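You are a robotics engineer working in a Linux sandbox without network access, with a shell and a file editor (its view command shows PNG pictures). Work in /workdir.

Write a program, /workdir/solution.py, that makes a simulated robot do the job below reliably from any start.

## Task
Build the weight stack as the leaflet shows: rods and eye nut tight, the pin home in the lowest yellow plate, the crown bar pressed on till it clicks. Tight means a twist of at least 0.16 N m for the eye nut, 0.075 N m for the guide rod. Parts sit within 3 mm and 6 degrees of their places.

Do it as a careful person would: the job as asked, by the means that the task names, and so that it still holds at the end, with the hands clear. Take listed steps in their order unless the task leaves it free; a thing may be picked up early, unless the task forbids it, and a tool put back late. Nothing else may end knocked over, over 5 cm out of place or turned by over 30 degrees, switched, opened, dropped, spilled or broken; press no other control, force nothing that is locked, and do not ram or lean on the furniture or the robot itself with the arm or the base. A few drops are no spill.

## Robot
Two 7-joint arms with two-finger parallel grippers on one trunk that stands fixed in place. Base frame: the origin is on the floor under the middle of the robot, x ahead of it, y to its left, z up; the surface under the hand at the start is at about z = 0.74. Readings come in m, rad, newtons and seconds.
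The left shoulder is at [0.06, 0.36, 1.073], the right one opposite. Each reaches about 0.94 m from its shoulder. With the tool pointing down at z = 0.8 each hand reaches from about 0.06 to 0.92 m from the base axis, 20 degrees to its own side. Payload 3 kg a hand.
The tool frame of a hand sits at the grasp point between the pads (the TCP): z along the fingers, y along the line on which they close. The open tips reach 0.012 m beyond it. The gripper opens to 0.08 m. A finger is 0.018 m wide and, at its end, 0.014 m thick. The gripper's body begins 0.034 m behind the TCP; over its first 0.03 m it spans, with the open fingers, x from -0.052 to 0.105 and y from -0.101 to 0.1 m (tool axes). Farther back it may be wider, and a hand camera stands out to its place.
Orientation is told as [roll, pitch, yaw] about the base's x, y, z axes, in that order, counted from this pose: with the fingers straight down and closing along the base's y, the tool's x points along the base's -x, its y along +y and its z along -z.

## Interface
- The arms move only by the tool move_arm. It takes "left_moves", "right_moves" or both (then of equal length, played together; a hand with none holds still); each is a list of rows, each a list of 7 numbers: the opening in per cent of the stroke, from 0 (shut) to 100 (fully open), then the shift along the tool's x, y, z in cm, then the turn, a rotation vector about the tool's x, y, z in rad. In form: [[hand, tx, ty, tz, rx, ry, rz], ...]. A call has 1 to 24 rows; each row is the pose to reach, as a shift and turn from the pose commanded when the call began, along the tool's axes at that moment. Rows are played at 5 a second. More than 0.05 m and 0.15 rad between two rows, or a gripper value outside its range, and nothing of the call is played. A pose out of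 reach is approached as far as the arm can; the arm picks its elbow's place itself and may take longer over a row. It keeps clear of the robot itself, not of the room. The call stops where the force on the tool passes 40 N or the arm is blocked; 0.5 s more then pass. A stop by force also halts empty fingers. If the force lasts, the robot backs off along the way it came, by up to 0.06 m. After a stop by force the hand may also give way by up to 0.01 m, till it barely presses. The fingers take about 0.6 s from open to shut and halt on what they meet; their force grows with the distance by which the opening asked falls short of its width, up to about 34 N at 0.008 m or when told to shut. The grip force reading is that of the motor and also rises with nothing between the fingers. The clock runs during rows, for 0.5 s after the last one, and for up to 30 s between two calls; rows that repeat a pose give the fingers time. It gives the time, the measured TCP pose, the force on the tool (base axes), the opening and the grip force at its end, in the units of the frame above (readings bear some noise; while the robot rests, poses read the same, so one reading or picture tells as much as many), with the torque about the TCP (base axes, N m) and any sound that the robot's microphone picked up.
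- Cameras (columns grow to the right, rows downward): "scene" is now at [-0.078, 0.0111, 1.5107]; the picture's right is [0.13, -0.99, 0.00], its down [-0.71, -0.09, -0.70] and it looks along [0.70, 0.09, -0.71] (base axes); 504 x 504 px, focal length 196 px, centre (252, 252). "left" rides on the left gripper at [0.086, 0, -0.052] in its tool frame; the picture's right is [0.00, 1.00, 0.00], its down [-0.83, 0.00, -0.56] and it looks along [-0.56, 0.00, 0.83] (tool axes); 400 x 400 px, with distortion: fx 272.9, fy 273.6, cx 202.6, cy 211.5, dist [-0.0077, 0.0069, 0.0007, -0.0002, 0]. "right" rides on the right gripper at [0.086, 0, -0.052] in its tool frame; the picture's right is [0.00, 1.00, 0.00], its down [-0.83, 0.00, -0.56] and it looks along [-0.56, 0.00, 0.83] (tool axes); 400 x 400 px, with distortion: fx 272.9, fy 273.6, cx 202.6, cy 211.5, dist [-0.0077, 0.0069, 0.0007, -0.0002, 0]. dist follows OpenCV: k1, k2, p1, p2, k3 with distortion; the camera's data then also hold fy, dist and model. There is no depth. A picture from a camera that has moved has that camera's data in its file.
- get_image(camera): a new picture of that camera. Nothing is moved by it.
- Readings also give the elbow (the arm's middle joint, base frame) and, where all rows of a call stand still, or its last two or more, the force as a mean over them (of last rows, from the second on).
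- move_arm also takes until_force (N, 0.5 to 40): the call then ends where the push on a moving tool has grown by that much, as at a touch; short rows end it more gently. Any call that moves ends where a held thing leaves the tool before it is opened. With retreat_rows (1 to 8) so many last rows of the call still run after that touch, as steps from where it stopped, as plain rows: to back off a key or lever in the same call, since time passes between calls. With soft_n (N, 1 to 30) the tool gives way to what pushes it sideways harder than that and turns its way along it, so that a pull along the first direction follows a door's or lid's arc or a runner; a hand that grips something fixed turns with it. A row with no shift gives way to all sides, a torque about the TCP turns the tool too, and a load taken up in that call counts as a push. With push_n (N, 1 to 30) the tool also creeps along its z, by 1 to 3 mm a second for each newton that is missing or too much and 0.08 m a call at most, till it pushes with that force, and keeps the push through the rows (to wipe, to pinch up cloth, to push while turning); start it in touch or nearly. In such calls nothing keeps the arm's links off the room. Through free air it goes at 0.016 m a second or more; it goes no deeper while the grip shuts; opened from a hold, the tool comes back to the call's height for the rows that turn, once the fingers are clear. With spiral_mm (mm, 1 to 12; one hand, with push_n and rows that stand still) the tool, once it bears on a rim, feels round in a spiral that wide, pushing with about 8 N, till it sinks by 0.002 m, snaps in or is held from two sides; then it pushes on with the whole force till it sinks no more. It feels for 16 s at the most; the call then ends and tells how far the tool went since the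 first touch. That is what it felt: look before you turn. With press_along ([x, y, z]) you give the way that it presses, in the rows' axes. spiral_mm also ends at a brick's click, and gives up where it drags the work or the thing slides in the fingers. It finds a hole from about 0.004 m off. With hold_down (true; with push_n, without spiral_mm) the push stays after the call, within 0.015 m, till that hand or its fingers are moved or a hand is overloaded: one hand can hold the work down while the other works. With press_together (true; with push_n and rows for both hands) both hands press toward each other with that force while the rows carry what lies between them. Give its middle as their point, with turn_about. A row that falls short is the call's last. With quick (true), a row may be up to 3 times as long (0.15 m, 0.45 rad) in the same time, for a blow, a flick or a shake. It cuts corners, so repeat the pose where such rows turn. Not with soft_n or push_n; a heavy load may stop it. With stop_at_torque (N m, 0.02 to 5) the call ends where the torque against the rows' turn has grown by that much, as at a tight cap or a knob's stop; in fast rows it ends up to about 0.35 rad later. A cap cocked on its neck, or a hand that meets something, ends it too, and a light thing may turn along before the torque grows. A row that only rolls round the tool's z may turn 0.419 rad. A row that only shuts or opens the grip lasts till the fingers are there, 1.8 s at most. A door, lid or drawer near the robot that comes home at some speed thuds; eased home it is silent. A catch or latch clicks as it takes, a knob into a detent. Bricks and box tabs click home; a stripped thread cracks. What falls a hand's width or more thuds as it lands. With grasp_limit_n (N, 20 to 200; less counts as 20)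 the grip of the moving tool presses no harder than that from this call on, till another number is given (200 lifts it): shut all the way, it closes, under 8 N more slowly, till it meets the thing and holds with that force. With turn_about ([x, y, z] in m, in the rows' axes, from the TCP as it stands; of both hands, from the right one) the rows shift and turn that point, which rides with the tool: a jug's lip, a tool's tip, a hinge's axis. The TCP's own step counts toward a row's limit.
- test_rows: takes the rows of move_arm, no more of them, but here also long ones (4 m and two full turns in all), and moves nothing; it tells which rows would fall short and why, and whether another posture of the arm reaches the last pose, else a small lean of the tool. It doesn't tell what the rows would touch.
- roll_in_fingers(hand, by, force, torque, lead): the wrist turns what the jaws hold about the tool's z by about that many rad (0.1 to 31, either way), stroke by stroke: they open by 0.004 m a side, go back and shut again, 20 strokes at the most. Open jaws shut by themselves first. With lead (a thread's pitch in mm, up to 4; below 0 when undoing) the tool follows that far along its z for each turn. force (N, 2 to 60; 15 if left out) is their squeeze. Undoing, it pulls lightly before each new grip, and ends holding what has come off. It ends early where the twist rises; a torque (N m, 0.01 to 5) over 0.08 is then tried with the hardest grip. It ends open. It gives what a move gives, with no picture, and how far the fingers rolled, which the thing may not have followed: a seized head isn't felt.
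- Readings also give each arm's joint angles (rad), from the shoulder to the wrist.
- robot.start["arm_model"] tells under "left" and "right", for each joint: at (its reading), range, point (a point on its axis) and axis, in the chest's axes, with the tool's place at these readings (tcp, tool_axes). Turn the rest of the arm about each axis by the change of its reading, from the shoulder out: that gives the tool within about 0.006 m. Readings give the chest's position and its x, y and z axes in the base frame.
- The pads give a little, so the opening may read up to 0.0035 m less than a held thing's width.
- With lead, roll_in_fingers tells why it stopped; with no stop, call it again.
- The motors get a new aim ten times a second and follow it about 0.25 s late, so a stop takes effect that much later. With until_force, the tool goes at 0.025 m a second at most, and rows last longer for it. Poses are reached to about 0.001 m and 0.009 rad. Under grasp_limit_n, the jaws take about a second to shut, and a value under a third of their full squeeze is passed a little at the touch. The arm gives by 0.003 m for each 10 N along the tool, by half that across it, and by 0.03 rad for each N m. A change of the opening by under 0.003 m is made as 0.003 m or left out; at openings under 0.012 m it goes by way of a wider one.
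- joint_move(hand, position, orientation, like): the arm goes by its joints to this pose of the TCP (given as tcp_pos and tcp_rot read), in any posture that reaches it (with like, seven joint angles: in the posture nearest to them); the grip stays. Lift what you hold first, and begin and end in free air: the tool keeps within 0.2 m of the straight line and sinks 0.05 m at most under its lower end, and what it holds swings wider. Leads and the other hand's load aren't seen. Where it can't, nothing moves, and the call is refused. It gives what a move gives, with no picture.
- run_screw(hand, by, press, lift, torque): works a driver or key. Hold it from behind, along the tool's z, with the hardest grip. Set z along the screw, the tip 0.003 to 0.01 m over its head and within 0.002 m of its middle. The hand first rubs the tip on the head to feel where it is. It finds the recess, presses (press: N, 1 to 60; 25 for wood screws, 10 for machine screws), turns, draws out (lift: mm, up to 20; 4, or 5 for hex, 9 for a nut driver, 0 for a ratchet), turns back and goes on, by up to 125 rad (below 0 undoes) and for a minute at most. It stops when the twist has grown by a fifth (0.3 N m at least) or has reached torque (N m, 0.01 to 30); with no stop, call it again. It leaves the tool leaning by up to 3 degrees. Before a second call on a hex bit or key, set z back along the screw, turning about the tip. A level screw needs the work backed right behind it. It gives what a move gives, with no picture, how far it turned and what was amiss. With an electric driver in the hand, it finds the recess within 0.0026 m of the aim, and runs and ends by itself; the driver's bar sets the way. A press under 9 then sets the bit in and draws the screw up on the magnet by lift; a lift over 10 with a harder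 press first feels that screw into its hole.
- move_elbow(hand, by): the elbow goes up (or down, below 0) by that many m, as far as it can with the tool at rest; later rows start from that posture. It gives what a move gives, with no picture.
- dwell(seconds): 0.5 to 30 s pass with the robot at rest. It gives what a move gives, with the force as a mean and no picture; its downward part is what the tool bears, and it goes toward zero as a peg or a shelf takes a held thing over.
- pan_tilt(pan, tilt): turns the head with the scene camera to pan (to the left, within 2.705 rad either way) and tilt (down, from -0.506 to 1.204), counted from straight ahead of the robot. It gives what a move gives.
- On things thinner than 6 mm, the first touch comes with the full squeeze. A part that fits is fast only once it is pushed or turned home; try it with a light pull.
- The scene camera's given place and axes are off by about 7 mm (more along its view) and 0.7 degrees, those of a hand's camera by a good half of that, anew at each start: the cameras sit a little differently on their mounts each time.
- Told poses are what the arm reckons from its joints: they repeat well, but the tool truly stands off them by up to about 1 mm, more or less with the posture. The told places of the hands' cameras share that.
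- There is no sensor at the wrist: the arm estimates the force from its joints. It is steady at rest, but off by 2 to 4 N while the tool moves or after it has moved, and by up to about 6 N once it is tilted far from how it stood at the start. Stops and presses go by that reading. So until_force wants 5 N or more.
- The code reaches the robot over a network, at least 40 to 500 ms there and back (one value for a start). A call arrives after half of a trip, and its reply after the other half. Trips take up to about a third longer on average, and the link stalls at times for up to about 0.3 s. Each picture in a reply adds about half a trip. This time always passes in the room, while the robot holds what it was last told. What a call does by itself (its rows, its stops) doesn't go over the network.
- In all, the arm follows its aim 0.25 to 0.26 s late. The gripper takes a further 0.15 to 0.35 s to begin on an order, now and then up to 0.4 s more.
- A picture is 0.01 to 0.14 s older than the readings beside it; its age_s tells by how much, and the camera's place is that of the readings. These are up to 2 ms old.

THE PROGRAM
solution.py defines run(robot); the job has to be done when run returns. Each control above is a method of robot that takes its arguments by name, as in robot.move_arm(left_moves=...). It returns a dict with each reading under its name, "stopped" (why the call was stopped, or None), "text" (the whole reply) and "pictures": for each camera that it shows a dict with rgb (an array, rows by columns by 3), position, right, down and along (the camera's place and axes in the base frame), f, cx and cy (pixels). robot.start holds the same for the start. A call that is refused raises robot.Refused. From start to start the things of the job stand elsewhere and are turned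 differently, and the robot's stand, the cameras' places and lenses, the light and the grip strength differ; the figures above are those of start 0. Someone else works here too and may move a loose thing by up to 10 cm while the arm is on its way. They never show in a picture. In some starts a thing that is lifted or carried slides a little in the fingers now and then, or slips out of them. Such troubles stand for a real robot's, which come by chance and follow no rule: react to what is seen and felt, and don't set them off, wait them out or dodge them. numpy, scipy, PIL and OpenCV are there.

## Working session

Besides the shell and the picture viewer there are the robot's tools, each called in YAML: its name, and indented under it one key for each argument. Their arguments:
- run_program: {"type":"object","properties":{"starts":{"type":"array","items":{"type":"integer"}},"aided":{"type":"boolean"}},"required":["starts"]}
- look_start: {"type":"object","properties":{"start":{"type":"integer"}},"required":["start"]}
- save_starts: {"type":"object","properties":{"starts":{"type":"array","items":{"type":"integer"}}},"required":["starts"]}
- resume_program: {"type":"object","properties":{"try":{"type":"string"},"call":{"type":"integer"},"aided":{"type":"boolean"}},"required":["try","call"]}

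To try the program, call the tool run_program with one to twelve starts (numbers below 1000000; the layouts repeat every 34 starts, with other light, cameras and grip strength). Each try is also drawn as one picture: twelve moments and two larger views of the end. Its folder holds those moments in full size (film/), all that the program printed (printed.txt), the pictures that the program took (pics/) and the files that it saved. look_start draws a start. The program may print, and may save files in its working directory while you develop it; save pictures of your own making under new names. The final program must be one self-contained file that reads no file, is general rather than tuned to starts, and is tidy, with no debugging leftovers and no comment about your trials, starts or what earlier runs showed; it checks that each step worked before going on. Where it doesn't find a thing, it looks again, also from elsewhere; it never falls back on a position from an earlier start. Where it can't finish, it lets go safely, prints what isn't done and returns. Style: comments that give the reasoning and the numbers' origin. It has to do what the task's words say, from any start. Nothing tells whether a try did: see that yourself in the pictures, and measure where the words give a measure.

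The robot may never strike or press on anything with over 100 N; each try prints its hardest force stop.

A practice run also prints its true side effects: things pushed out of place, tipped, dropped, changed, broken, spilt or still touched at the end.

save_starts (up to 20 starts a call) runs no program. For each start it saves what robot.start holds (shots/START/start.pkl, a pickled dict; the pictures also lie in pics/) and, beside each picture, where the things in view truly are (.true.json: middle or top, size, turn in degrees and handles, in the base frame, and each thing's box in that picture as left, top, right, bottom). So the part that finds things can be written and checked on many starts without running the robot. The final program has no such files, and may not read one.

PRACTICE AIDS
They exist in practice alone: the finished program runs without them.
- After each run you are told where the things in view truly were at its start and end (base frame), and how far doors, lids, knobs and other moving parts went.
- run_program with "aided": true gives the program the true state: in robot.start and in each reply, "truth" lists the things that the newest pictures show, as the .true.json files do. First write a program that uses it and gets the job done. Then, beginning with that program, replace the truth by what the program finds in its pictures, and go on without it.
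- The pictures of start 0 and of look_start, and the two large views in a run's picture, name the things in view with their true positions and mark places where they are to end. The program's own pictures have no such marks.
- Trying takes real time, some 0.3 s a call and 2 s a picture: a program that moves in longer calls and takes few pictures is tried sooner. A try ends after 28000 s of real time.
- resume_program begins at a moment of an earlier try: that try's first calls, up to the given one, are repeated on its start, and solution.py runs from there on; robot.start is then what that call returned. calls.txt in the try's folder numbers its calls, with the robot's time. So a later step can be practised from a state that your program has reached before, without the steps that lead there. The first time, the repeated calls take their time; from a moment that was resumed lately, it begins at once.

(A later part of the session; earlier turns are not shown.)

```bash
cd /workdir; cat src/h_planning.py src/i_bench.py
```

```text
# ----------------------------------------------------------------------------------------------
# Choosing grips
# ----------------------------------------------------------------------------------------------
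HOVER = 0.04
TIP_GAP = 2.5 * MM  # between the fingertips and the table: the arm is good to about 1.5 mm


def tip_drop(pitch):
    """How far the fingers' lowest corner lies under the TCP."""
    return 0.012 * np.cos(pitch) + 0.009 * abs(np.sin(pitch))


class Grip:
    """A tool pose on a part. A `fitting` grip serves to build the part in, others only to move it."""

    def __init__(self, T, openings, cost, fitting, up=EZ):
        self.T, self.openings, self.cost, self.fitting = T, openings, cost, fitting
        self.hover = pose(HOVER * up)  # from the grip to where the hand waits over it
        self.arm, self.opening, self.q = None, None, None  # as planned


def ground_of(thing):
    """The frame, z up, of the surface on which a part lies, under the place where it is gripped."""
    if thing.part is NUT:
        return thing.T @ inv(NUT_RESTS[int(thing.T[2, 2] < 0.9)])
    if thing.part in (ROD, HEAD):  # the rod's middle, or the stem close by the head plate
        axis = thing.T[:3, 2]
        return frame(thing.p - axis * (0.032 if thing.part is HEAD else ROD_LENGTH / 2), EZ - axis[2] * axis, axis) @ shift(z=-0.006)
    return thing.T @ shift(z=-KINDS[thing.kind].height)


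def top_grips(thing):
    """The grips from above on an upright rod, head plate or nut."""
    # 24 mm down one rod the hand's body still clears the top of the other one in the holder.
    heights, opening, count = {ROD: ((-0.024,), 0.035, 8), HEAD: ((0.004, 0.009), 0.05, 2), NUT: ((RING_AT + 0.0175,), 0.018, 2)}[thing.part]
    return sorted((Grip(thing.T @ pose(z * EZ, rot(a * EZ) @ DOWN), (opening,), abs(np.sin(a)) + abs(z), True)
                   for z in heights for a in np.arange(count) * 2 * np.pi / count), key=lambda g: g.cost)


def grips(thing):
    """The grips on a loose part, best first.

    Leaning the hand gains reach (0.08 m at 30 degrees) and gets it out from under other things.
    """
    if thing.standing or thing.upended:
        return top_grips(thing) if thing.standing else []
    ground, width = ground_of(thing), KINDS[thing.kind].width
    pitches = (0, 0.15, -0.15, 0.3, -0.33, 0.45, 0.6, 0.75)
    out = []

    def add(x, y, yaw, pitch, cost, fitting, z=None, width=width):
        cost += abs(pitch) + 2 * (not fitting)
        for higher in (0, 0.003) if thing.askew else (0,):
            T = ground @ tool_pose((x, y, higher + (z or TIP_GAP + tip_drop(pitch))), yaw, pitch)
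            out.append(Grip(T, (width + 0.012, width + 0.006), cost + 100 * higher, fitting, ground[:3, 2]))
        if z is None and not thing.askew:
            # Wide open and to one side: the closing jaws then slide the part over to the middle, but twist the nut.
            aside = (STROKE - width) / 2 - 0.003
            out.extend(Grip(T @ shift(y=y), (STROKE,), cost + 0.5, fitting and thing.part is not NUT) for y in (-aside, aside))

    for a, pitch in itertools.product((0, np.pi), pitches):
        if thing.part is BUFFER:
            for b in np.arange(8) * np.pi / 8:
                add(0, 0, a + b, pitch, 0.02 * abs(wrap(a + b + yaw_of(ground))), True)
        elif thing.part is PIN:
            add(-0.003, 0, a, pitch, 0, False)
        elif thing.part is NUT and thing.T[2, 2] > 0.9:
            add(0, 0, a, pitch, 0, pitch == 0, COLLAR + RING_AT + 0.0175, 0.006)
        elif thing.part is NUT:
            # By the collar, the camera on the side of the mouth: that leaves the ring to the other hand.
            add(0, 0.003, a - np.pi / 2, pitch, 0, a == 0 and -0.2 < pitch < 0.4)
        elif thing.part is ROD:
            for x in (0, 0.02, -0.02, -0.04, 0.04, 0.07, -0.07, 0.095, -0.095):
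                add(x, 0, a, pitch, 12 * abs(x), -0.05 < x < 0.03 and abs(pitch) < 0.4)
        elif thing.part is HEAD:
            # With its body leaning toward the stem's end, the hand leaves the plate's edge to the other one.
            for x in (0, -0.01, -0.03):
                fitting = x > -0.02 and (pitch > 0.5 if a else pitch < -0.1 - 12 * x)
                add(x, 0, a, pitch, 12 * abs(x) - 1.5 * min(abs(pitch), 0.33), fitting)
        else:
            for x in (0, 0.02, -0.02, 0.035, -0.035):  # held farther out, a plate of 0.4 kg sags between the pads
                add(x, 0, a, pitch, 12 * abs(x), x == 0 and abs(pitch) < 0.2)
    # The pin goes into the stack held far back, by a hand that leans back as far as its camera may over the table.
    for pitch in (-0.4, -0.33) if thing.part is PIN else ():
        add(-0.012, 0, 0, pitch, 2 * pitch, True)
    return sorted(out, key=lambda g: g.cost)


def plan_grip(arms, candidates, things, routed=True, least=0.0):
    """The first of the candidates that an arm can come down on, and get to from its home, clear of the things."""
    spaces = {arm: Space(arm, things + [arm.mate]) for arm in arms}
    for grip in candidates:
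        for arm in sorted(arms, key=lambda arm: arm.chain.stretch(grip.T)):
            space = spaces[arm]
            if arm.chain.stretch(grip.T) > 1 or arm.shuns(grip.T) or arm.shuns(grip.hover @ grip.T):
                continue
            for space.opening in grip.openings:
                if space.hand(grip.T) < least:
                    continue
                for q in arm.chain.postures(grip.T):
                    above = space.straight(q, grip.hover @ grip.T, least) if space.clearance(q) >= least else None
                    if above is not None and space.clearance(above) >= 0 and (not routed or space.route(arm.home_posture, above)):
                        grip.arm, grip.opening, grip.q = arm, space.opening, q
                        return grip
                break
    return None


def presses(arm, thing):
    """Tool poses that set the shut fingertips, or one open finger, on top of a part to drag it."""
    out, top = [], thing.top
    if thing.part is NUT:  # the finger would slide off its round collar, but it nests in the ring
        thing = thing.at(thing.T @ shift(z=RING_AT + 0.002))
        top = thing.p[2] + 0.003
    outward = np.arctan2(*(thing.p - arm.chain.points[1])[1::-1])
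    places = (0, 0.028, -0.028, 0.055, -0.055) if isinstance(thing.part, Bar) else (0,)
    leans = [(0, 0)] + list(itertools.product((0.15, 0.3, 0.45, 0.6, 0.8), (0, 0.5, -0.5, 1, -1, 1.6, -1.6)))
    for (lean, way), spin, finger in itertools.product(leans, np.arange(12) * np.pi / 6, (0, 1, -1)):
        R = rot((outward + way) * EZ) @ rot(-lean * EY) @ rot(spin * EZ) @ DOWN
        tips = CORNERS[1::2] * (0.009, 0.007 if finger else 0.014, 0.012) + finger * (STROKE / 2 + 0.007) * EY
        corners = tips @ R.T
        touching = corners[corners[:, 2] < corners[:, 2].min() + MM].mean(0)
        for x in places:
            T = pose(np.append(apply(thing.T, x * EX)[:2], top) - touching, R)
            if arm.chain.stretch(T) < 1:
                cost = 12 * abs(x) + 0.3 * lean + 0.1 * abs(way) + 0.1 * abs(np.sin(2 * spin)) + 0.2 * abs(finger)
                out.append(Grip(T, (STROKE * abs(finger),), cost, False))
                out[-1].along = x
    return out


def towed(T, along, step):
    """Where a part at T ends when its point `along` from the middle is dragged by `step`.

    A bar swings in like a trailer whose axle lies beyond its middle, at (length squared / 12) / along.
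    """
    if along == 0:
        return pose(step) @ T
    hitch, axle = apply(T, along * EX) + step, apply(T, -(0.13 ** 2 / 12) / along * EX)
    way = unit(hitch - axle) * np.sign(along)
    return frame(hitch - along * way, EZ, way)


def plan_drag(arms, thing, things, area):
    """A press on the part, and the tool's path to where a hand can grip the part.

    Where no press gets that far, the path ends with the part as near to the robot as may be.
    """
    if thing.askew:
        return None
    spaces = {arm: Space(arm, things + [arm.mate]) for arm in arms}
    around = spaces[arms[0]].points
    around = around[(around[:, 2] < thing.top + 0.01) & (np.linalg.norm(around[:, :3] - thing.p, axis=1) < 0.36)]
    known = {}

    def room(T):
        gaps = [(s.distance(around[:, :3]) - around[:, 3]).min(initial=1) for s in thing.at(T).solids()]
        return min(*gaps, T[0, 3] - area[0] - 0.05, area[1] - T[0, 3] - 0.05, T[1, 3] - area[2], area[3] - T[1, 3] - 0.05, 0.008)

    def grippable(T):
        key = round(T[0, 3] / 0.012), round(T[1, 3] / 0.012), round(yaw_of(T) / 0.2)
        if key not in known:
            known[key] = plan_grip(arms, grips(thing.at(T)), things + [thing.at(T)], False) is not None
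        return known[key]

    def far(T):
        ends = apply(T, np.outer((-1, 1), 0.05 * EX) if isinstance(thing.part, Bar) else np.zeros((1, 3)))
        return min(norm((end - arm.chain.points[1])[:2]) for arm in arms for end in ends)

    def paths(space, press):
        """Shortest first, the paths (tool pose, part pose) on which both stay clear."""
        queue = [(0, (0, 0), [(press.T, thing.T)], press.q)]
        seen = {(0, 0)}
        while queue:
            length, node, path, q = heapq.heappop(queue)
            yield path
            for d in sorted(itertools.product((-1, 0, 1), repeat=2), key=norm):
                ahead, step = (node[0] + d[0], node[1] + d[1]), 0.015 * np.array([*d, 0])
                tool, part = pose(step) @ path[-1][0], towed(path[-1][1], press.along, step)
                if ahead in seen or length > 0.2 or room(part) < room(path[-1][1]):
                    continue
                seen.add(ahead)
                there = space.chain.inverse(tool, q) if space.chain.stretch(tool) < 1 and space.hand(tool) >= 0 else None
                if there is not None and space.clearance(there) >= 0:
                    heapq.heappush(queue, (length + norm(step), ahead, path + [(tool, part)], there))

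    best, tried = (far(thing.T) - 0.015, None), 0
    for arm, press in sorted(((arm, g) for arm in arms for g in presses(arm, thing)), key=lambda c: c[1].cost):
        spaces[arm].opening = press.openings[0]
        if spaces[arm].hand(shift(z=-0.004) @ press.T) < 0 or plan_grip([arm], [press], things) is None:
            continue
        for path in paths(spaces[arm], press):
            tried += 1
            if any(spaces[arm].hand(shift(z=z) @ path[-1][0]) < 0 for z in (HOVER / 2, HOVER)):
                continue  # the hand could not rise from there
            if len(path) > 2 and grippable(path[-2][1]) and grippable(path[-1][1]):
                return press, path[1:], True
            if far(path[-1][1]) < best[0]:
                best = far(path[-1][1]), (press, path[1:], False)
        if tried > 1500:
            break
    return best[1]
# ----------------------------------------------------------------------------------------------
# The bench: getting about, and knowing where things are
# ----------------------------------------------------------------------------------------------
class Hopeless(Exception):
    """The job cannot go on."""


def camera_pose(target, distance, zenith, yaw):
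    """The tool pose whose camera shows the target a little below the middle, away from the fingers."""
    ahead = rot(yaw * EZ) @ EX
    eye = target + distance * (np.cos(zenith) * EZ - np.sin(zenith) * ahead)
    return frame(eye, np.sin(zenith + 0.1) * ahead - np.cos(zenith + 0.1) * EZ, cross(EZ, ahead)) @ inv(MOUNT)


class Bench:
    def __init__(self, robot):
        self.left, self.right = self.arms = [Arm(robot, "left"), Arm(robot, "right")]
        for arm in self.arms:
            arm.mate = self.other(arm).bare(self.other(arm).home_posture)
        self.things, self.base = [], None
        self.kit = AREA  # this kit's share of the table
        self.vacant = []  # places where a close look did not show the part that was thought to be there

    def other(self, arm):
        return self.right if arm is self.left else self.left

    def all(self, *kinds):
        return [t for t in self.things if t.kind in kinds]

    def built(self, *kinds):
        return [t for t in self.all(*kinds or KINDS) if t.built]

    def around(self, *but):
        """All that is known to stand or lie anywhere, but for these things and what the hands hold."""
        gone = [*but, self.left.thing, self.right.thing]
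        return [t for t in self.things if t not in gone and (t.lost is None or t.standing)]

    def loose(self, *kinds):
        return [t for t in self.around() if t.kind in (kinds or KINDS) and not t.entered]

    def lying(self):
        """The loose parts that are in no fixture, so that a hand may move them out of the way."""
        return [t for t in self.loose() if not t.standing]

    def fixed(self):
        lying = self.lying()
        return [t for t in self.around() if t not in lying]

    def space(self, arm, *but):
        return Space(arm, self.around(*but) + [self.other(arm)], max(arm.opening, arm.grip), arm.load)

    # ---- getting about

    def follow(self, arm, way):
        with arm.trying(way[-1]):
            arm.play(way)

    def reach(self, arm, targets, twists=(0,)):
        """Travel to the first of the targets to which there is a clear way; None if there is none."""
        space = self.space(arm)
        for T in targets:
            if arm.shuns(T) or arm.chain.stretch(T) > 1 or space.hand(T) < 0:
                continue
            for q in (q for q in arm.chain.postures(T, twists) if space.clearance(q) >= 0):
                way = space.rows(arm, q, T)
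                if way is None and space.route(arm.home_posture, q):
                    self.park(arm)
                    way = space.rows(arm, q, T)
                if way is not None:
                    self.follow(arm, way)
                    return T
        return None

    def travel(self, arm, *targets, **options):
        T = self.reach(arm, targets, **options)
        if T is None:
            raise Trouble(f"no clear way for the {arm.side} arm")
        return T

    def back_off(self, arm):
        """Get the arm out of a corner, feeling its way, by the straight move that leaves it the most room."""
        space, back = self.space(arm), -arm.aim[:3, 2]
        inward = unit((arm.chain.points[1] - arm.aim[:3, 3]) * (1, 1, 0))
        ways = unit([back, EZ, inward, back + EZ, inward + EZ, cross(EZ, inward), cross(inward, EZ)])
        now, moves = min(0, space.clearance(arm.q)), []
        for length, way in itertools.product((0.05, 0.12), ways):
            q = space.straight(arm.q, pose(length * way) @ arm.T, now - 0.004)
            if q is not None:
                moves.append((bool(space.route(q, arm.home_posture)), space.clearance(q), length * way))
        LOG("back off", arm.side, now, [m[:2] for m in moves])
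        arm.by(max(moves, key=lambda m: m[:2])[2] if moves else 0.03 * back, until_force=12)

    def park(self, *arms):
        for arm in arms:
            arm.leave()
            for _ in range(5):
                if apart(arm.aim, arm.home) < 0.01:
                    break
                way = self.space(arm).rows(arm, arm.home_posture, arm.home)
                self.follow(arm, way) if way else self.back_off(arm)
            else:
                raise Trouble(f"the {arm.side} arm finds no way home")
            # The robot picks its elbow's place itself, and over many moves that wanders off.
            if np.abs(arm.q - arm.home_posture).max() > 0.25 and not (arm.thing and arm.thing.part in (ROD, HEAD)):
                arm.swing_home()

    def look_at(self, arm, target, distance, zeniths, yaws, solids=(), through=()):
        """A picture of the target from the first of these directions with a clear sight, or None."""
        solids = list(solids) + solids_of(t for t in self.around() if t.top > target[2] + 0.02 and t not in through
                                          and min(s.distance(target) for s in t.solids()) > 0.01)

        def clear(T):
            eye = (T @ MOUNT)[:3, 3]
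            return not any(s.hides(eye, target[None], 0.004)[0] for s in solids)

        arm.grip = arm.grip if arm.thing else STROKE
        poses = (camera_pose(target, distance * k, z, y) for k in (1, 1.35) for y in yaws for z in zeniths)
        return None if self.reach(arm, filter(clear, poses)) is None else arm.look()

    def free_arms(self, p):
        """The arms whose hands are empty, the nearer to p first."""
        return sorted((arm for arm in self.arms if not arm.thing), key=lambda arm: norm(p - arm.chain.points[1]))

    def look_round(self, p, distance, count, through=()):
        """Pictures of the place p from a few sides; the things `through` may be in the line of sight."""
        views = []
        for arm in self.free_arms(p):
            outward = np.arctan2(*(p - arm.chain.points[1])[1::-1])
            for turns in ((0, 0.3, -0.3), (-0.9, -1.3, -0.6), (0.9, 1.3, 0.6)):
                if len(views) < count:
                    self.park(self.other(arm))
                    view = self.look_at(arm, p, distance, (0.55, 0.3, 0.8), outward + np.array(turns), through=through)
                    views += [view] if view else []
        return views

    # ---- knowing where things are

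    def overview(self, ahead=0.0):
        """Pictures of all that the hands can reach, in two rows, from above the tallest thing."""
        views = []
        for arm, ys in ((self.left, (0.66, 0.47, 0.28, 0.09)), (self.right, (-0.54, -0.39, -0.24, -0.07))):
            self.park(*self.arms)
            arm.grip, own = STROKE, []
            for x, pitch, row in ((0.49, 0.3, ys), (0.73, 0.15, ys[::-1])):
                for y in np.array(row) + ahead:
                    drawn_in = 0.25 * max(0, abs(y - arm.sign * 0.36) - 0.15)
                    arm.go(tool_pose((x - drawn_in, y, 1.07), 0, pitch), hold=2)
                    own.append(arm.look())
            arm.wood = wood_tint(own) if arm.wood is None else arm.wood
            for view in own:
                view.wood, view.arm = arm.wood, arm
            views += own
        self.park(*self.arms)
        return views

    def calibrate_cameras(self, base):
        """Learn each camera's mount on the base plate, and make both arms agree on where that is."""
        middle, found = base[:3, 3], []
        for arm in self.arms:
            over, views = tool_pose((middle[0] - 0.1, middle[1], 1.08)), []
            arm.go(over)
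            for yaw, zenith, distance in ((0, 0.3, 0.3), (-1.6, 0.55, 0.26), (-0.9, 0.9, 0.3),
                                          (0, 0.75, 0.22), (0.5, 0.3, 0.26), (1.0, 0.75, 0.28)):
                T = camera_pose(middle, distance, zenith, yaw * arm.sign)
                if arm.chain.postures(T):
                    arm.go(T, hold=2)
                    views.append(arm.look())
            arm.go(over)
            self.park(arm)
            found.append(calibrate(views, base))
        if any(f is None or f[1].share < 0.7 for f in found):
            return None
        common = between(found[0][1].T, found[1][1].T, 0.5)
        for arm, (fix, own) in zip(self.arms, found):
            arm.fix, arm.bias = fix, common[:3, 3] - own.T[:3, 3]
            arm.T, arm.aim = pose(arm.bias) @ arm.T, pose(arm.bias) @ arm.aim
        return common

    def survey(self):
        for arm in self.arms:
            arm.go(shift(z=1.08 - arm.T[2, 3]) @ arm.T)
        views = []
        for aside in (0, -0.07, 0.06):
            views += self.overview(aside)
            if self.base is None:
                rough = find_base(views)
                T = None if rough is None else self.calibrate_cameras(rough)
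                if T is None:
                    continue
                self.base = Thing("base", BASE, T)
                for view in views:
                    view.cam = pose(view.arm.bias) @ view.told @ view.arm.fix
            stand = find_fixture(views, FULL_STAND, 0.143, (0.130, 0.036))
            holder = find_fixture(views, FULL_HOLDER, 0.060, (0.100, 0.036))
            if stand is not None and holder is not None:
                break
        else:
            raise Hopeless("the base plate, the rods or the head plate cannot be found")
        self.things = [self.base, Thing("stand", STAND, stand), Thing("head", HEAD, stand @ PERCHED),
                       Thing("holder", HOLDER, holder)] + [Thing("rod", ROD, holder @ T) for T in RACKED]
        parts = find_loose(views, [k for k in KINDS.values() if k.part not in (NUT, ROD, HEAD)], self.things)
        table, clutter = find_clutter(views, self.things + parts)
        self.things += parts + clutter
        # The kit's own share of the table ends a little beyond its two fixtures.
        self.kit = (table[0] + 0.02, table[1] - 0.06, stand[1, 3] - 0.13, table[3] - 0.02)
        self.things += find_loose(views, [KINDS["nut"]], self.things, self.kit)

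    def restock(self, views, area, kinds):
        """Take on what the pictures show of the parts that are missing."""
        area = (max(area[0], self.kit[0] - 0.02), min(area[1], self.kit[1] + 0.04),
                max(area[2], self.kit[2] - 0.1), min(area[3], self.kit[3] + 0.02))
        for kind in (KINDS[k] for k in kinds if len(self.all(k)) < KINDS[k].count):
            known, wanted, new = self.around(), kind.count - len(self.all(kind.name)), []
            found = [] if kind.part in (ROD, HEAD) else find_loose(views, [kind], known, area)
            # A part that shows few of its edges as if it lay flat may well lie otherwise.
            sure = [t for t in found if t.share > (0.45 if kind.part is NUT else 0.8)]
            if len(sure) < wanted:
                found += find_fallen(views, kind, known + sure, area)
            for t in sorted(found, key=lambda t: (t not in sure, -t.share)):
                phantom = t.share < 0.85 and sum(k is kind and norm(p - t.p) < 0.015 for k, p in self.vacant) > 1
                middles = [u.points()[:, :3].mean(0) for u in [t] + new]
                if len(new) < wanted and not phantom and all(norm(m - middles[0]) > 0.025 for m in middles[1:]):
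                    LOG("found", t.kind, t.share, t.p, t.T[2, :3])
                    new.append(t)
            self.things += new
            for rod in new if kind.part is ROD else []:
                self.find_stud(rod)

    def resurvey(self, aside=0.0):
        """Forget where the loose parts lay and which grips on them failed, and find them afresh."""
        self.left.failures, self.right.failures = [], []
        views, lying = self.overview(aside), self.lying()
        self.things = [t for t in self.things if t not in lying]
        self.restock(views, AREA, KINDS)

    def find_stud(self, rod):
        """Both ends of a rod are 8 mm thick, but the thread is dull: half as bright as the shaft, the spigot all of it."""
        shines = []
        for end, inward in ((0, -1), (-ROD_LENGTH, 1)):
            views = self.look_round(apply(rod.T, end * EZ), 0.14, 2)
            T = close_fit(ROD, rod.T, views, KINDS["rod"].unknown_askew, 0.003).T if views else rod.T

            def brightness(view, a, b):
                aside = unit(cross(T[:3, 2], view.eye - rod.p))
                axis = apply(T, np.outer(end + inward * np.linspace(a, b, 8), EZ))
                return view.sample(view.project(axis[:, None] + np.outer(span(0.002, 0.001), aside))).mean()

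            shines.append(np.mean([brightness(v, 0.003, 0.009) / brightness(v, 0.016, 0.028) for v in views] or [0.78]))
        LOG("stud", shines)
        if shines[0] < shines[1]:
            rod.T = rod.T @ shift(z=-ROD_LENGTH) @ turn(x=np.pi)

    def still_stands(self, thing):
        """Whether a rod or the head plate has dropped back to where it was taken from."""
        views, solids = self.look_round(thing.p - 0.04 * EZ, 0.24, 2), solids_of(self.around(thing))
        turns = np.arange(12) * np.pi / 12 if thing.part is HEAD else [0]
        fits = [close_fit(thing.part, thing.T @ turn(z=a), views, (0.003, 0.003, 0.003, 0.02, 0.02, 0.1 * (thing.part is HEAD)), 0.005, solids)
                for a in turns if views]
        f = max(fits, key=lambda f: f.share, default=Fit(None))
        LOG("still stands", thing.kind, f.share)
        thing.T = f.T if f.share > 0.55 else thing.T
        return f.share > 0.55

    def seek(self, thing):
        """The part is not where it was: look round that place, then over the whole table."""
        p = np.append((thing.p if thing.lost is None else thing.lost)[:2], TABLE)
        stands = thing.standing and not thing.built and self.still_stands(thing)
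        views = [] if stands else self.look_round(p, 0.3, 3)
        thing.lost = None
        if not stands:
            self.things.remove(thing)
            count, far = len(self.all(thing.kind)), 0.3 if thing.part is ROD else 0.2
            self.restock(views, (p[0] - far, p[0] + far, p[1] - far, p[1] + far), [thing.kind])
            if len(self.all(thing.kind)) == count:
                self.resurvey()

    def confirm(self, thing, views):
        """Put the part's pose right from near pictures; False if they do not show it there."""
        solids, kind = solids_of(t for t in self.around(thing) if norm(t.p - thing.p) < 0.3), KINDS[thing.kind]
        if thing.part is NUT:
            f = nut_near(views, apply(thing.T, 0.015 * EZ), solids, self.base if thing.askew else None)
        elif thing.askew:
            middle = pose(thing.skin[:, :3].mean(0))
            f = close_fit(Group((thing.part, inv(middle))), thing.T @ middle, views, kind.unknown_askew, 0.004, solids)
            f.T = face_up(kind, f.T @ inv(middle))
        else:
            T = search(thing.part, thing.T, views[0], {0: span(0.005, MM), 1: span(0.005, MM)}, solids)[0]
            f = max((close_fit(thing.part, P, views, kind.unknown, 0.002, solids) for P in (thing.T, T)), key=lambda f: f.share)
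        LOG("confirm", thing.kind, f.share, (f.T[:3, 3] - thing.p) * 1000)
        # The arm's error differs from picture to picture, and the part may have been moved before the last one.
        last = close_fit(thing.part, f.T, views[-1:], [0.7 * MM] * 3 + [0] * 3, MM, solids)
        LOG("   last", last.share, last.count)
        if max(f.share, last.share - 0.2) < (0.4 if thing.part in (NUT, ROD, HEAD) else 0.5) or last.count and last.share < 0.3:
            self.vacant.append((kind, thing.p))
            return False
        thing.T = f.T
        return True

    def follow_base(self):
        """The base plate lies loose. If it has been pushed, all that is on it has gone with it."""
        on_it = [t for t in self.things if t.entered]
        views, solids = self.look_round(self.base.p, 0.28, 2, on_it), solids_of(self.around(self.base))
        self.park(*self.arms)
        for far in (0.012, 0.03):
            grid = {0: span(far, 0.0015), 1: span(far, 0.0015), 5: span(7 * far, 0.015)}
            starts = [self.base.T] + [search(BASE, self.base.T, v, grid, solids)[0] for v in views]
            f = max((fit(BASE, T, views, ON_TABLE, (3, 2, 1.5), solids) for T in starts), key=lambda f: f.share)
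            LOG("follow base", f.share, (f.T[:3, 3] - self.base.p) * 1000, yaw_of(f.T) - yaw_of(self.base.T), len(views))
            if f.share > 0.6:
                break
        if f.share > 0.5 and apart(f.T, self.base.T) > 0.0012:
            moved = f.T @ inv(self.base.T)
            for thing in on_it + [self.base]:
                thing.T = moved @ thing.T
```

```bash
cd /workdir; cat src/j_handling.py src/k_fitting.py
```

```text
# ----------------------------------------------------------------------------------------------
# Fetching parts
# ----------------------------------------------------------------------------------------------
class Handling(Bench):
    wanted = None, []  # the kind of part that is to be built in next, and the arms that reach its place

    def come_over(self, thing, grip):
        """Bring the hand over the grip and look. Returns the grip's pose as the part truly lies, or None."""
        arm, was = grip.arm, thing.T
        # Polished steel needs pictures from several sides, and an awkward grip may face away.
        awkward = thing.part is NUT or thing.askew or not grip.fitting
        views = self.look_round(thing.points()[:, :3].mean(0), 0.24 if thing.part is ROD else 0.18, 2) if awkward else []
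        self.park(self.other(arm))
        arm.jaws(grip.opening)
        if self.reach(arm, [grip.hover @ grip.T]) is None:
            LOG("void", "no way", thing.kind)
            arm.failures.append(grip.T)
            return None
        if not self.confirm(thing, views + [arm.look()]):
            arm.failures.append(grip.T)
            self.seek(thing)
            return None
        G = (pose(thing.p - was[:3, 3]) if thing.part is BUFFER and not thing.askew else thing.T @ inv(was)) @ grip.T
        space = self.space(arm, thing)
        above = space.straight(arm.q, grip.hover @ G, -0.002)
        if apart(G, grip.T) > 0.03 or above is None or space.straight(above, G, -0.002) is None:
            LOG("void", thing.kind, apart(G, grip.T), above is None)
            arm.failures += [grip.T] * (apart(G, grip.T) < 0.004)
            return None
        return G

    def come_over_standing(self, thing, grip):
        """The same for a rod or the head plate. These are tall, so they take a picture from either side."""
        arm, views = grip.arm, []
        self.park(self.other(arm))
        arm.jaws(grip.opening)
        for y in (-0.04, 0.04):
            if self.reach(arm, [shift(z=0.07) @ grip.T @ shift(y=k * y) for k in (1, 0.5, 0)]) is not None:
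                views.append(arm.look())
        ground = flat(*thing.p[:2], TABLE)
        beside = [t for t in self.fixed() if t.part in (HOLDER, STAND, ROD) and t is not thing and norm((t.p - thing.p)[:2]) < 0.07]
        if not views:
            arm.failures.append(grip.T)
            return None
        f = close_fit(Group(*[(t.part, inv(ground) @ t.T) for t in beside + [thing]]), ground, views, ON_TABLE, 0.003)
        own = close_fit(thing.part, f.T @ inv(ground) @ thing.T, views, [0.002] * 3 + [0.01, 0.01, 0.05], 0.002,
                        solids_of(beside))
        LOG("fixture", thing.kind, f.share, own.share, (own.T[:3, 3] - thing.p) * 1000, rotvec(inv(thing.T) @ own.T))
        if own.share < 0.45:
            self.seek(thing)
            return None
        G = pose(own.T[:3, 3], rot(rotvec(own.T @ inv(thing.T)) * EZ)) @ pose(-thing.p) @ grip.T
        thing.T = own.T
        return G

    def pick(self, thing, grip):
        """Lift the part by that grip. False if it lay elsewhere, so that the plan is void."""
        arm = grip.arm
        G = self.come_over_standing(thing, grip) if thing.standing else self.come_over(thing, grip)
        if G is None:
            return False
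        # The holder is 48 mm deep, the stand's tube as long as the stem.
        lift = {ROD: 0.075, HEAD: 0.15}[thing.part] if thing.standing and not thing.upended else HOVER
        with arm.trying(grip.T):
            arm.settle(grip.hover @ G, 0.5 * MM)
            arm.way_out, thing.resting = arm.aim, thing.T
            if not arm.feel(inv(grip.hover) @ arm.aim, 9) and arm.T[2, 3] > G[2, 3] + 0.002:
                raise Trouble(f"the fingers met something beside the {thing.kind}")
            arm.take(thing, KINDS[thing.kind].squeeze)
            arm.check_hold()
            arm.leave(pose(lift / HOVER * grip.hover[:3, 3]) @ arm.aim)
        arm.check_hold()
        return True

    def finished_bench(self):
        """The things that will be in the way once the stack stands."""
        stack = [Thing("rod", ROD, self.base.T @ T) for T in ROD_PLACES]
        stack.append(Thing("stack", Clutter([box((0.13, 0.036, 0.15), (0, 0, 0.084))]), self.base.T))
        return [t for t in self.fixed() if t.kind != "rod"] + stack

    def fitting_grip(self, thing, things):
        """A grip by which the part can be built in, be it after passing it to the other hand."""
        kind, arms = self.wanted
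        if thing.kind != kind:
            arms = self.arms
        elif thing.part in (ROD, HEAD) and not thing.standing:
            arms = [self.other(arm) for arm in arms]
        return plan_grip(arms, [g for g in grips(thing) if g.fitting], things)

    def handy(self, thing, things):
        return self.fitting_grip(thing, things + [thing]) is not None

    def free_places(self, thing, rest, away):
        """Poses on the table where the part would be in nobody's way, the nearest first."""
        base, wide = self.base.p, 0.1 * (thing.part in (ROD, HEAD))
        points, places = np.vstack([t.points() for t in self.around(thing)]), []
        for x, y in itertools.product(np.arange(max(self.kit[0] + 0.06, 0.33) + wide / 2, base[0] + 0.1, 0.025),
                                      np.arange(self.kit[2], self.kit[3] - 0.06 - wide, 0.025)):
            # The lanes beside the base and before its middle are left to the hands that build.
            beside = abs(x - base[0]) < 0.1 + wide and abs(y - base[1]) < 0.25 + 3 * wide
            lane = beside or x > base[0] - 0.17 - 2 * wide and abs(y - base[1]) < 0.08 + wide
            crowding = any(np.hypot(x - p[0], y - p[1]) < 0.2 for p in away)
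            places.append((np.hypot(x - thing.p[0], y - thing.p[1]) + lane + crowding + 0.5 * max(0, x - base[0] + 0.1), x, y))
        for _, x, y in sorted(places):
            near = points[np.hypot(points[:, 0] - x, points[:, 1] - y) < 0.13 + wide]
            for yaw in np.array([0, 4, 1, -1, 3, 5, 2, -2]) * np.pi / 4:
                T = flat(x, y, TABLE, yaw) @ rest
                if all((s.moved(T).distance(near[:, :3]) - near[:, 3]).min(initial=1) > 0.028 for s in thing.bulk):
                    yield T

    def put_aside(self, arm, away=()):
        """Lay down what the hand holds, well away from these places, where the right grip can take it again."""
        thing, later, early = arm.thing, self.finished_bench() + self.lying(), False
        away = [*away, *thing.laid]  # a place that has not served is not tried again
        twists = (0, 0.55, -0.55) if thing.part is NUT else (0,)  # the closing jaws may have twisted it
        if thing.part is HEAD and arm.holds_upright():
            rest = TRIPOD @ turn(z=np.pi * (arm.held[0, 0] > 0))  # the camera's end up
        elif thing.part is NUT and arm.holds_upright():
            rest = NUT_RESTS[0]
        else:  # the head plate's edge keeps its stem 12 mm off the table
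            rest = shift(z=0.012 * (thing.part is HEAD)) @ inv(ground_of(thing.at(thing.resting))) @ thing.resting
        empty = Space(arm, self.around(), min(STROKE, arm.opening + 0.012))
        # A part that has slid up between the pads is let go a little over the table, which the fingers must clear.
        spare = min(MM - Space(arm, [], empty.opening).hand(shift(z=TABLE) @ rest @ inv(arm.held)), 0.025)
        for choosy in (True, False):
            for T in itertools.islice(self.free_places(thing, rest, away), 500):
                G = shift(z=spare) @ T @ inv(arm.held)
                if empty.hand(G) < -0.002 or not any(empty.clearance(q) > -0.002 for q in arm.chain.postures(G)):
                    continue
                if choosy and not all(self.handy(thing.at(pose(T[:3, 3], rot(a * EZ) @ T[:3, :3])), later) for a in twists):
                    continue
                if self.reach(arm, [shift(z=HOVER) @ G]) is None:
                    continue
                arm.way_out = arm.aim
                down = arm.feel(G, 7) or arm.T[2, 3] < G[2, 3] + 0.006
                LOG("put aside", thing.kind, T[:3, 3], yaw_of(T), arm.T[2, 3] - G[2, 3], choosy)
                # If it touches too soon at a second place too, it hangs askew in the hand and is let down there.
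                if down or early:
                    arm.release(empty.opening)
                    thing.T, thing.lost = T, None if down else T[:3, 3]
                    thing.laid.append(thing.p)
                    arm.leave()
                    return None if down else self.seek(thing)
                early, away = True, [*away, T[:3, 3]]
                arm.leave()
                arm.failures += [shift(z=HOVER) @ G]
        raise Trouble(f"no place to lay down the {thing.kind}")

    def drag(self, thing, press, path):
        """Draw the part along the table under a fingertip: rubber on steel grips better than steel on wood."""
        arm = press.arm
        P = self.come_over(thing, press)
        if P is None:
            return
        arm.failures.append(press.T)  # should the part not move, the next try is another one
        arm.settle(press.hover @ P, 0.6 * MM)
        arm.way_out = arm.aim
        LOG("drag", thing.kind, arm.side, thing.p, path[-1][1][:3, 3], press.opening, press.T[:3, 2])
        if arm.feel(shift(z=0.004) @ P, 7) and arm.feel(shift(z=-0.006) @ P, 5, 0.0015):
            raise Trouble(f"the fingertip missed the {thing.kind}")
        start, poses = arm.aim, []
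        for tool, _ in path:
            poses += ramp(poses[-1] if poses else start, pose(tool[:3, 3] - press.T[:3, 3]) @ start, 0.005)
        arm.way_out, thing.lost = None, (thing.p + path[-1][1][:3, 3]) / 2
        try:
            arm.play(poses + poses[-1:], push_n=8, press_along=[float(v) for v in -start[2, :3]])
        finally:
            arm.by(0.012 * EZ)
            arm.feel(shift(z=HOVER - 0.012) @ arm.aim, 10)
        self.seek(thing)

    def topple(self, thing):
        """Push a part that has come to stand on an edge over onto its side. False if no hand can."""
        across = unit(thing.T[:3, 1 if thing.part in (PIN, HEAD) else 2] * (1, 1, 0))
        points = thing.points()[:, :3]
        top = points[points[:, 2] > thing.top - 0.008].mean(0)
        ways = [rot(a * EZ) @ across * s for a in (0, 0.45, -0.45) for s in (1, -1)]
        for way, pitch, yaw in itertools.product(ways, (0, 0.3, 0.55), np.array([0, 2, 4, 6, 1, 3, 5, 7]) * np.pi / 4):
            G = tool_pose(top + 0.008 * EZ - 0.04 * way, np.arctan2(way[1], way[0]) + yaw, pitch)
            push = plan_grip(self.arms, [Grip(G, (0.0,), 0, False)], self.around())
            if push is None:
                continue
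            arm, end = push.arm, pose(0.055 * way) @ G
            if Space(arm, self.around(thing), 0.0).straight(push.q, end) is not None:
                self.park(self.other(arm))
                arm.jaws(0.0)
                self.travel(arm, push.hover @ G)
                arm.way_out, thing.lost = arm.aim, thing.p
                arm.failures.append(G)
                if arm.feel(G, 7):
                    arm.feel(end, 10)
                arm.leave(push.hover @ arm.aim)
                self.seek(thing)
                return True
        return False

    def shift_part(self, thing, away=()):
        """One move that makes the part easier to take, or takes it away from these places. False if there is none."""
        grip = None if thing.standing else plan_grip(self.arms, grips(thing), self.around())
        if grip:
            if self.pick(thing, grip):
                self.put_aside(grip.arm, away)
            return True
        neighbours = sorted((t for t in self.lying() if t is not thing and len(away) < 2), key=lambda t: norm(t.p - thing.p))
        grip = plan_grip(self.arms, grips(thing), self.fixed() + [thing])
        for t in neighbours if grip else []:
            if Space(grip.arm, [t], grip.opening).clearance(grip.q) < 0 and self.shift_part(t, [*away, thing.p]):
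                return True
        if thing.upended:
            return self.topple(thing)
        plan = plan_drag(self.arms, thing, self.around(thing), self.kit)
        if neighbours and (plan is None or not plan[2]):
            free = plan_drag(self.arms, thing, self.fixed(), self.kit)
            for t in neighbours if free and (plan is None or free[2]) else []:
                points = t.points()[:, :3]
                in_path = any(s.distance(points).min() < 0.012 for _, T in free[1] for s in thing.at(T).solids())
                in_hand = any(Space(free[0].arm, [t], free[0].opening).hand(G) < 0 for G in (free[0].T, free[1][-1][0]))
                if (in_path or in_hand) and self.shift_part(t, [*away, thing.p]):
                    return True
        if plan:
            self.drag(thing, *plan[:2])
        return plan is not None

    def clear_site(self):
        """Move away now those parts near the base that the stack would shut in."""
        passed = []
        for _ in range(30):
            later = self.finished_bench()
            shut_in = [t for t in self.lying() if t not in passed and abs(t.p[1] - self.base.p[1]) < 0.29]
            for thing in sorted(shut_in, key=lambda t: t.p[0]):
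                if self.handy(thing, later) or not self.shift_part(thing):
                    passed.append(thing)
                else:
                    break
            else:
                return

    def set_head_aside(self, parts):
        """In its stand the head plate bars the way to what lies far behind it."""
        for head in self.loose("head"):
            behind = [t.p for t in parts if t is not head and norm((t.p - head.p)[:2]) < 0.25]
            grip = plan_grip(self.arms, grips(head), self.around()) if behind and head.T[2, 2] > 0.9 else None
            if grip:
                if self.pick(head, grip):
                    self.put_aside(grip.arm, behind)
                return True
        return False

    def fetch(self, kind, goal):
        """The arm that now holds a part of this kind, by a grip fit for building it in at goal."""
        over = tool_pose((*goal[:2, 3], self.base.p[2] + 0.32))  # as high as the hand goes over the rods
        shortest = min(arm.chain.stretch(over) for arm in self.arms)
        self.wanted = kind, [arm for arm in self.arms if arm.chain.stretch(over) <= max(0.985, shortest)]
        for arm in self.arms:
            if arm.thing and arm.thing.kind == kind:
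                return arm
        fruitless = 0
        for _ in range(16):
            parts = sorted(self.loose(kind), key=lambda t: (t.standing, not t.askew, norm(t.p - self.base.p)))
            for thing in parts:
                grip = self.fitting_grip(thing, self.around())
                if grip:
                    if self.pick(thing, grip):
                        return grip.arm
                    break
            else:
                if not any(self.shift_part(thing) for thing in parts) and not self.set_head_aside(parts):
                    if fruitless == 2:
                        break
                    self.resurvey((-0.07, 0.06)[fruitless])
                    fruitless += 1
        raise Hopeless(f"no {kind} can be " + ("reached" if self.loose(kind) else "found"))
# ----------------------------------------------------------------------------------------------
# Lining a held part up with its place, and seeing whether it got there
# ----------------------------------------------------------------------------------------------
class Fitting(Handling):
    latest = None  # the newest picture of the stack
    drifted = False  # whether the base plate may have moved since it was last measured

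    def anchor(self, views, marks, near, hidden_by=()):
        """Move the views together so that they show the marks just where these are known to be.

        What is then measured in them is relative to the marks, and free of the arm's own error.
        Returns the move from where the marks are known to be to where the arm finds them.
        """
        pivot = pose(near)
        group = Group(*[(t.part, inv(pivot) @ t.T) for t in marks])
        solids = solids_of(t for t in self.built() if all(t.T is not m.T for m in marks)) + list(hidden_by)
        f = close_fit(group, pivot, views, [0.002] * 3 + [0.002, 0.002, 0.01], 0.003, solids)
        LOG("anchor", f.share, f.count, (f.T[:3, 3] - near) * 1000, rotvec(f.T), f.spread[:3] * 1000)
        # The joints between plates of one colour do not show, nor the base's edges in the stack's shadow.
        if f.share < {PLATE: 0.25, BASE: 0.35}.get(marks[0].part, 0.49):
            raise Trouble("the stack is not seen where it stood")
        for view in views:
            view.cam, view.tool = pivot @ inv(f.T) @ view.cam, pivot @ inv(f.T) @ view.tool
        found = f.T @ inv(pivot)
        if marks[0] is self.base:
            self.drifted |= f.share < 0.6 or apart(found @ self.base.T, self.base.T) > 0.0025
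        return found

    def regard(self, arm, views, shape=None, rolling=0.01):
        """Measure how the part sits in the hand. Between the pads it can slide and swing, and a round one roll."""
        thing, G = arm.thing, arm.T
        in_hand, solids = Group((shape or thing.part, arm.held)), solids_of(self.built())
        solids += [s.moved(G) for s in finger_solids(arm.opening)]
        slid = search(in_hand, G, views[0], {0: span(0.008, MM), 2: span(0.008, MM), 4: span(0.42, 0.03)}, solids)[0]
        fits = [close_fit(in_hand, P, views, (0.003, 0.001, 0.003, rolling, 0.05, 0.01), 0.002, solids) for P in (G, slid)]
        f = fits[1] if fits[1].share > fits[0].share + 0.05 else fits[0]
        LOG("regard", thing.kind, f.share, f.count, (inv(G) @ f.T)[:3, 3] * 1000, rotvec(inv(G) @ f.T), f.spread[:3] * 1000, f.spread[3:], fits[0].share)
        if f.share < 0.4:
            raise Trouble(f"the {thing.kind} is not seen in the hand")
        arm.held = inv(G) @ f.T @ arm.held

    def line_up(self, arm, marks, mouth, target, distance, zeniths, shape=None):
        """Measure the held part against the marks: by its own hand's camera, and by the other's from across."""
        helper, hand = self.other(arm), arm.solids()
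        load, views = [s.moved(arm.T) for s in arm.load], [arm.look()]
        found = self.anchor(views, marks, mouth, load)
        view = self.look_at(helper, target, distance, zeniths, -helper.sign * np.array([1.2, 1.0, 1.9, 0.8, 1.4]), hand)
        if view:
            self.anchor([view], marks, mouth, hand + load)
            views.insert(0, view)
        self.regard(arm, views, shape)
        self.park(helper)
        return found

    def meeting_place(self, arm):
        """Bring the held part upright to where the other hand can come down on it. Returns that hand's grip."""
        helper, thing, space = self.other(arm), arm.thing, self.space(arm)
        poses = []
        for back, y, z, yaw in itertools.product((0.12, 0.2), (0, -0.1, 0.1), (1.0, 0.93), np.arange(16) * np.pi / 8):
            G = pose((self.base.p[0] - back, arm.sign * y, z), rot(yaw * EZ) @ arm.held[:3, :3].T)
            poses.append((G[:3, 2] @ (-0.5, arm.sign, 0), len(poses), G))  # the fingers point across and ahead
        for _, _, G in sorted(poses):
            for q in arm.chain.postures(G, (0, 1.5, -1.5)) if not arm.shuns(G) and space.hand(G) >= 0 else []:
                if q[5] < 0.35 or space.clearance(q) < 0:
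                    continue
                there = thing.at(G @ arm.held)
                grip = plan_grip([helper], top_grips(there), self.around() + [arm.bare(q), there], least=-0.004)
                way = grip and space.rows(arm, q, G)
                if way:
                    self.follow(arm, way)
                    return inv(there.T) @ grip.T, grip.opening
        raise Trouble(f"no room to pass the {thing.kind} over")

    def pass_over(self, arm):
        """A part that lay on its side is turned upright, and the other hand takes it from above."""
        helper, thing = self.other(arm), arm.thing
        self.park(helper, arm)
        on_part, opening = self.meeting_place(arm)
        arm.check_hold()
        top = apply(arm.T @ arm.held @ on_part, 0.02 * EZ)
        outward = np.arctan2(*(top - helper.chain.points[1])[1::-1])
        view = self.look_at(helper, top, 0.2, (0.9, 0.6, 1.2), outward + np.array([0, 0.5, -0.5, 1, -1]), arm.solids())
        views = [view] if view else []
        if views:
            self.regard(arm, views, rolling=0.05)
        helper.jaws(opening)
        self.travel(helper, arm.T @ arm.held @ on_part @ shift(z=-HOVER - 0.005))
        self.regard(arm, [helper.look()] + views, rolling=0.05)
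        thing.T = arm.T @ arm.held
        helper.settle(thing.T @ on_part @ shift(z=-0.03))
        helper.way_out = helper.aim
        if not helper.feel(helper.aim @ shift(z=0.03), 7):
            raise Trouble(f"the fingers met something beside the {thing.kind}")
        arm.way_out = arm.aim @ shift(z=-0.06)
        helper.take(thing)
        helper.check_hold()
        arm.thing = None
        arm.jaws(arm.opening + 0.014)
        arm.leave()
        helper.leave()
        self.park(arm)
        helper.check_hold()
        return helper

    def sink(self, arm, G, way=-EZ, force=6):
        """Move the held part along `way` until the tool is as far as G. At a rim, feel round for the hole."""
        for _ in range(3):
            if arm.feel(pose(way * ((G[:3, 3] - arm.aim[:3, 3]) @ way)) @ arm.aim, force, 0.003):
                return
            if (G[:3, 3] - arm.T[:3, 3]) @ way < MM:
                return
            LOG("caught", arm.thing.kind, arm.T[:3, 3] - G[:3, 3], arm.force)
            arm.play([arm.aim] * 2, push_n=7, spiral_mm=3, press_along=[float(v) for v in way @ arm.aim[:3, :3]])
        raise Trouble(f"the {arm.thing.kind} does not find its hole")

    def poke(self, arm, G, tip):
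        """How far below G the tool gets before the held part meets something."""
        arm.by((G[2, 3] - arm.aim[2, 3]) * EZ)
        arm.settle(G, point=tip)
        arm.feel(shift(z=-0.016) @ arm.aim, 5, 0.002)
        return G[2, 3] - arm.T[2, 3]

    def find_thread(self, arm, G, tip, rim):
        """Lower the part from G into the thread's lead-in, which is 3.5 mm deeper than the `rim`.

        The lead-in takes a part from about 1.2 mm off. After a miss, places round about are tried.
        """
        for radius, count in ((0, 1), (0.0018, 6), (0, 1), (0.0034, 12)):
            # The part can swing between the pads, so it is likeliest to be off along the tool's x.
            for a in sorted(np.arange(count) * 2 * np.pi / count, key=lambda a: abs(np.sin(a))):
                depth = self.poke(arm, pose(radius * unit(rot(a * EZ) @ G[:3, 0] * (1, 1, 0))) @ G, tip)
                if 0.5 * MM < depth - rim < 2.8 * MM:  # it may be on the lead-in's slope
                    arm.feel(shift(z=-0.005) @ arm.aim, 5, 0.001)
                LOG("poke", arm.thing.kind, radius, a, (depth - rim) * 1000, (G[2, 3] - arm.T[2, 3] - rim) * 1000, arm.force)
                if G[2, 3] - arm.T[2, 3] - rim > 2.5 * MM:
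                    return
                rim = min(rim, depth)
        raise Trouble(f"the {arm.thing.kind} does not find its thread")

    def start_thread(self, arm, angle):
        """Turn the part in under a light push. A light pull then tells whether the thread has caught."""
        axis, start = pose((arm.T @ arm.held)[:3, 3]), shift(z=-0.002) @ arm.aim
        arm.play([axis @ turn(z=-a) @ inv(axis) @ start for a in np.linspace(0, angle, int(angle / 0.1) + 2)])
        arm.by((arm.T[2, 3] - arm.aim[2, 3]) * EZ, hold=1)
        z = arm.T[2, 3]
        free = arm.feel(shift(z=0.005) @ arm.aim, 5, 0.001)
        LOG("pull", arm.thing.kind, free, (arm.T[2, 3] - z) * 1000, arm.force)
        if free:
            raise Trouble(f"the {arm.thing.kind}'s thread has not caught")
        arm.thing.entered = True

    def grasp(self, arm, thing, G, opening, away):
        """Shut the jaws on a part that is in the stack already, coming from `away`."""
        if apart(arm.aim, G) > 0.08:
            arm.leave()
            self.park(self.other(arm))
            arm.jaws(opening)
            self.travel(arm, pose(away) @ G, pose(1.5 * away) @ G)
        arm.way_out, arm.grip = pose(away) @ G, opening
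        if not arm.feel(G, 8):
            raise Trouble(f"the fingers met something beside the {thing.kind}")
        arm.settle(G)
        arm.take(thing)
        arm.check_hold()

    def inspect(self, goal, yaw):
        """A picture of that place in the stack, from before it and to one side."""
        height = goal[2, 3] - self.base.p[2]
        for arm in sorted(self.free_arms(goal[:3, 3]), key=lambda arm: norm(arm.T[:3, 3] - goal[:3, 3])):
            self.park(self.other(arm))
            view = self.look_at(arm, goal[:3, 3] - 0.35 * height * EZ, 0.17 + 0.5 * height, (1.0, 0.8, 0.6),
                                arm.sign * (yaw + np.array([0, 0.3, -0.3, 0.6])), through=[t for t in self.things if t.entered])
            if view:
                return view
        raise Trouble("no clear view of the stack")

    def locate(self, thing, goal, view):
        """The part's pose at its place or on the way in, as the picture shows it; None if it does not."""
        solids = solids_of(self.built())
        try:
            self.anchor([view], [self.base] + self.built("rod"), goal[:3, 3], thing.at(goal).solids())
        except Trouble:
            self.drifted = True
            return None
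        # Its hole or its rods leave the part one way to go, so a single picture tells how far it is.
        if thing.part is PIN:
            play, starts = (0.003, 0.5 * MM, 0.7 * MM, 0, 0.05, 0.03), list(self.hanging_pin(goal, view, solids)[:3])
        else:
            highest = 0.013 if thing.part in (ROD, NUT) else ROD_PLACES[0][2, 3] + self.base.p[2] - goal[2, 3]
            play = (0.4 * MM, 0.4 * MM, 0.003, 0.01, 0.02, 0.1 if thing.part is NUT else 0.01)
            starts = [search(thing.part, goal @ turn(z=a), view, {2: np.arange(0, highest, MM)}, solids)[0]
                      for a in np.arange(0, np.pi, 0.2 if thing.part is NUT else 4)]
        fits = [close_fit(thing.part, T, [view], play, 0.002, solids) for T in [thing.T] + starts]
        f = fits[0] if fits[0].share > 0.7 else max(fits, key=lambda f: f.share)
        LOG("locate", thing.kind, f.share, f.count, (inv(goal) @ f.T)[:3, 3] * 1000, rotvec(inv(goal) @ f.T), f.spread[:3] * 1000, fits[0].share)
        return f.T if f.share > 0.5 else None

    def hanging_pin(self, goal, view, solids):
        """Poses that the pin may have part way in, the likeliest first: it swings about its hole's mouth."""
        mouth = goal @ shift(x=0.011)
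        poses = [mouth @ turn(z=yaw) @ turn(y=-droop) @ shift(x=-0.011 - out) for out in np.arange(0, 0.035, 0.002)
                 for droop in np.arange(0, 0.02 + 12 * out, 0.03) for yaw in span(8 * out, 0.04)]
        return best_poses(PIN, goal @ shift(x=-0.015), np.array(poses), view, solids)

    def sits(self, thing, goal, view=None):
        """Whether the part is seen at its place. In doubt, look again from two more sides."""
        seen, way = None, goal[:3, 0] if thing.part is PIN else -EZ
        for yaw in [None] * (view is not None) + [-0.6, 0.4]:
            self.latest = view if yaw is None else self.inspect(goal, yaw)
            T = self.locate(thing, goal, self.latest)
            if T is not None and (goal[:3, 3] - T[:3, 3]) @ way < 2 * MM:
                thing.T = pose(goal[:3, 3], T[:3, :3]) if thing.part is NUT else goal
                return True
            seen = seen if T is None else T
        thing.T, thing.entered = (thing.T, False) if seen is None else (seen, True)
        return False
```

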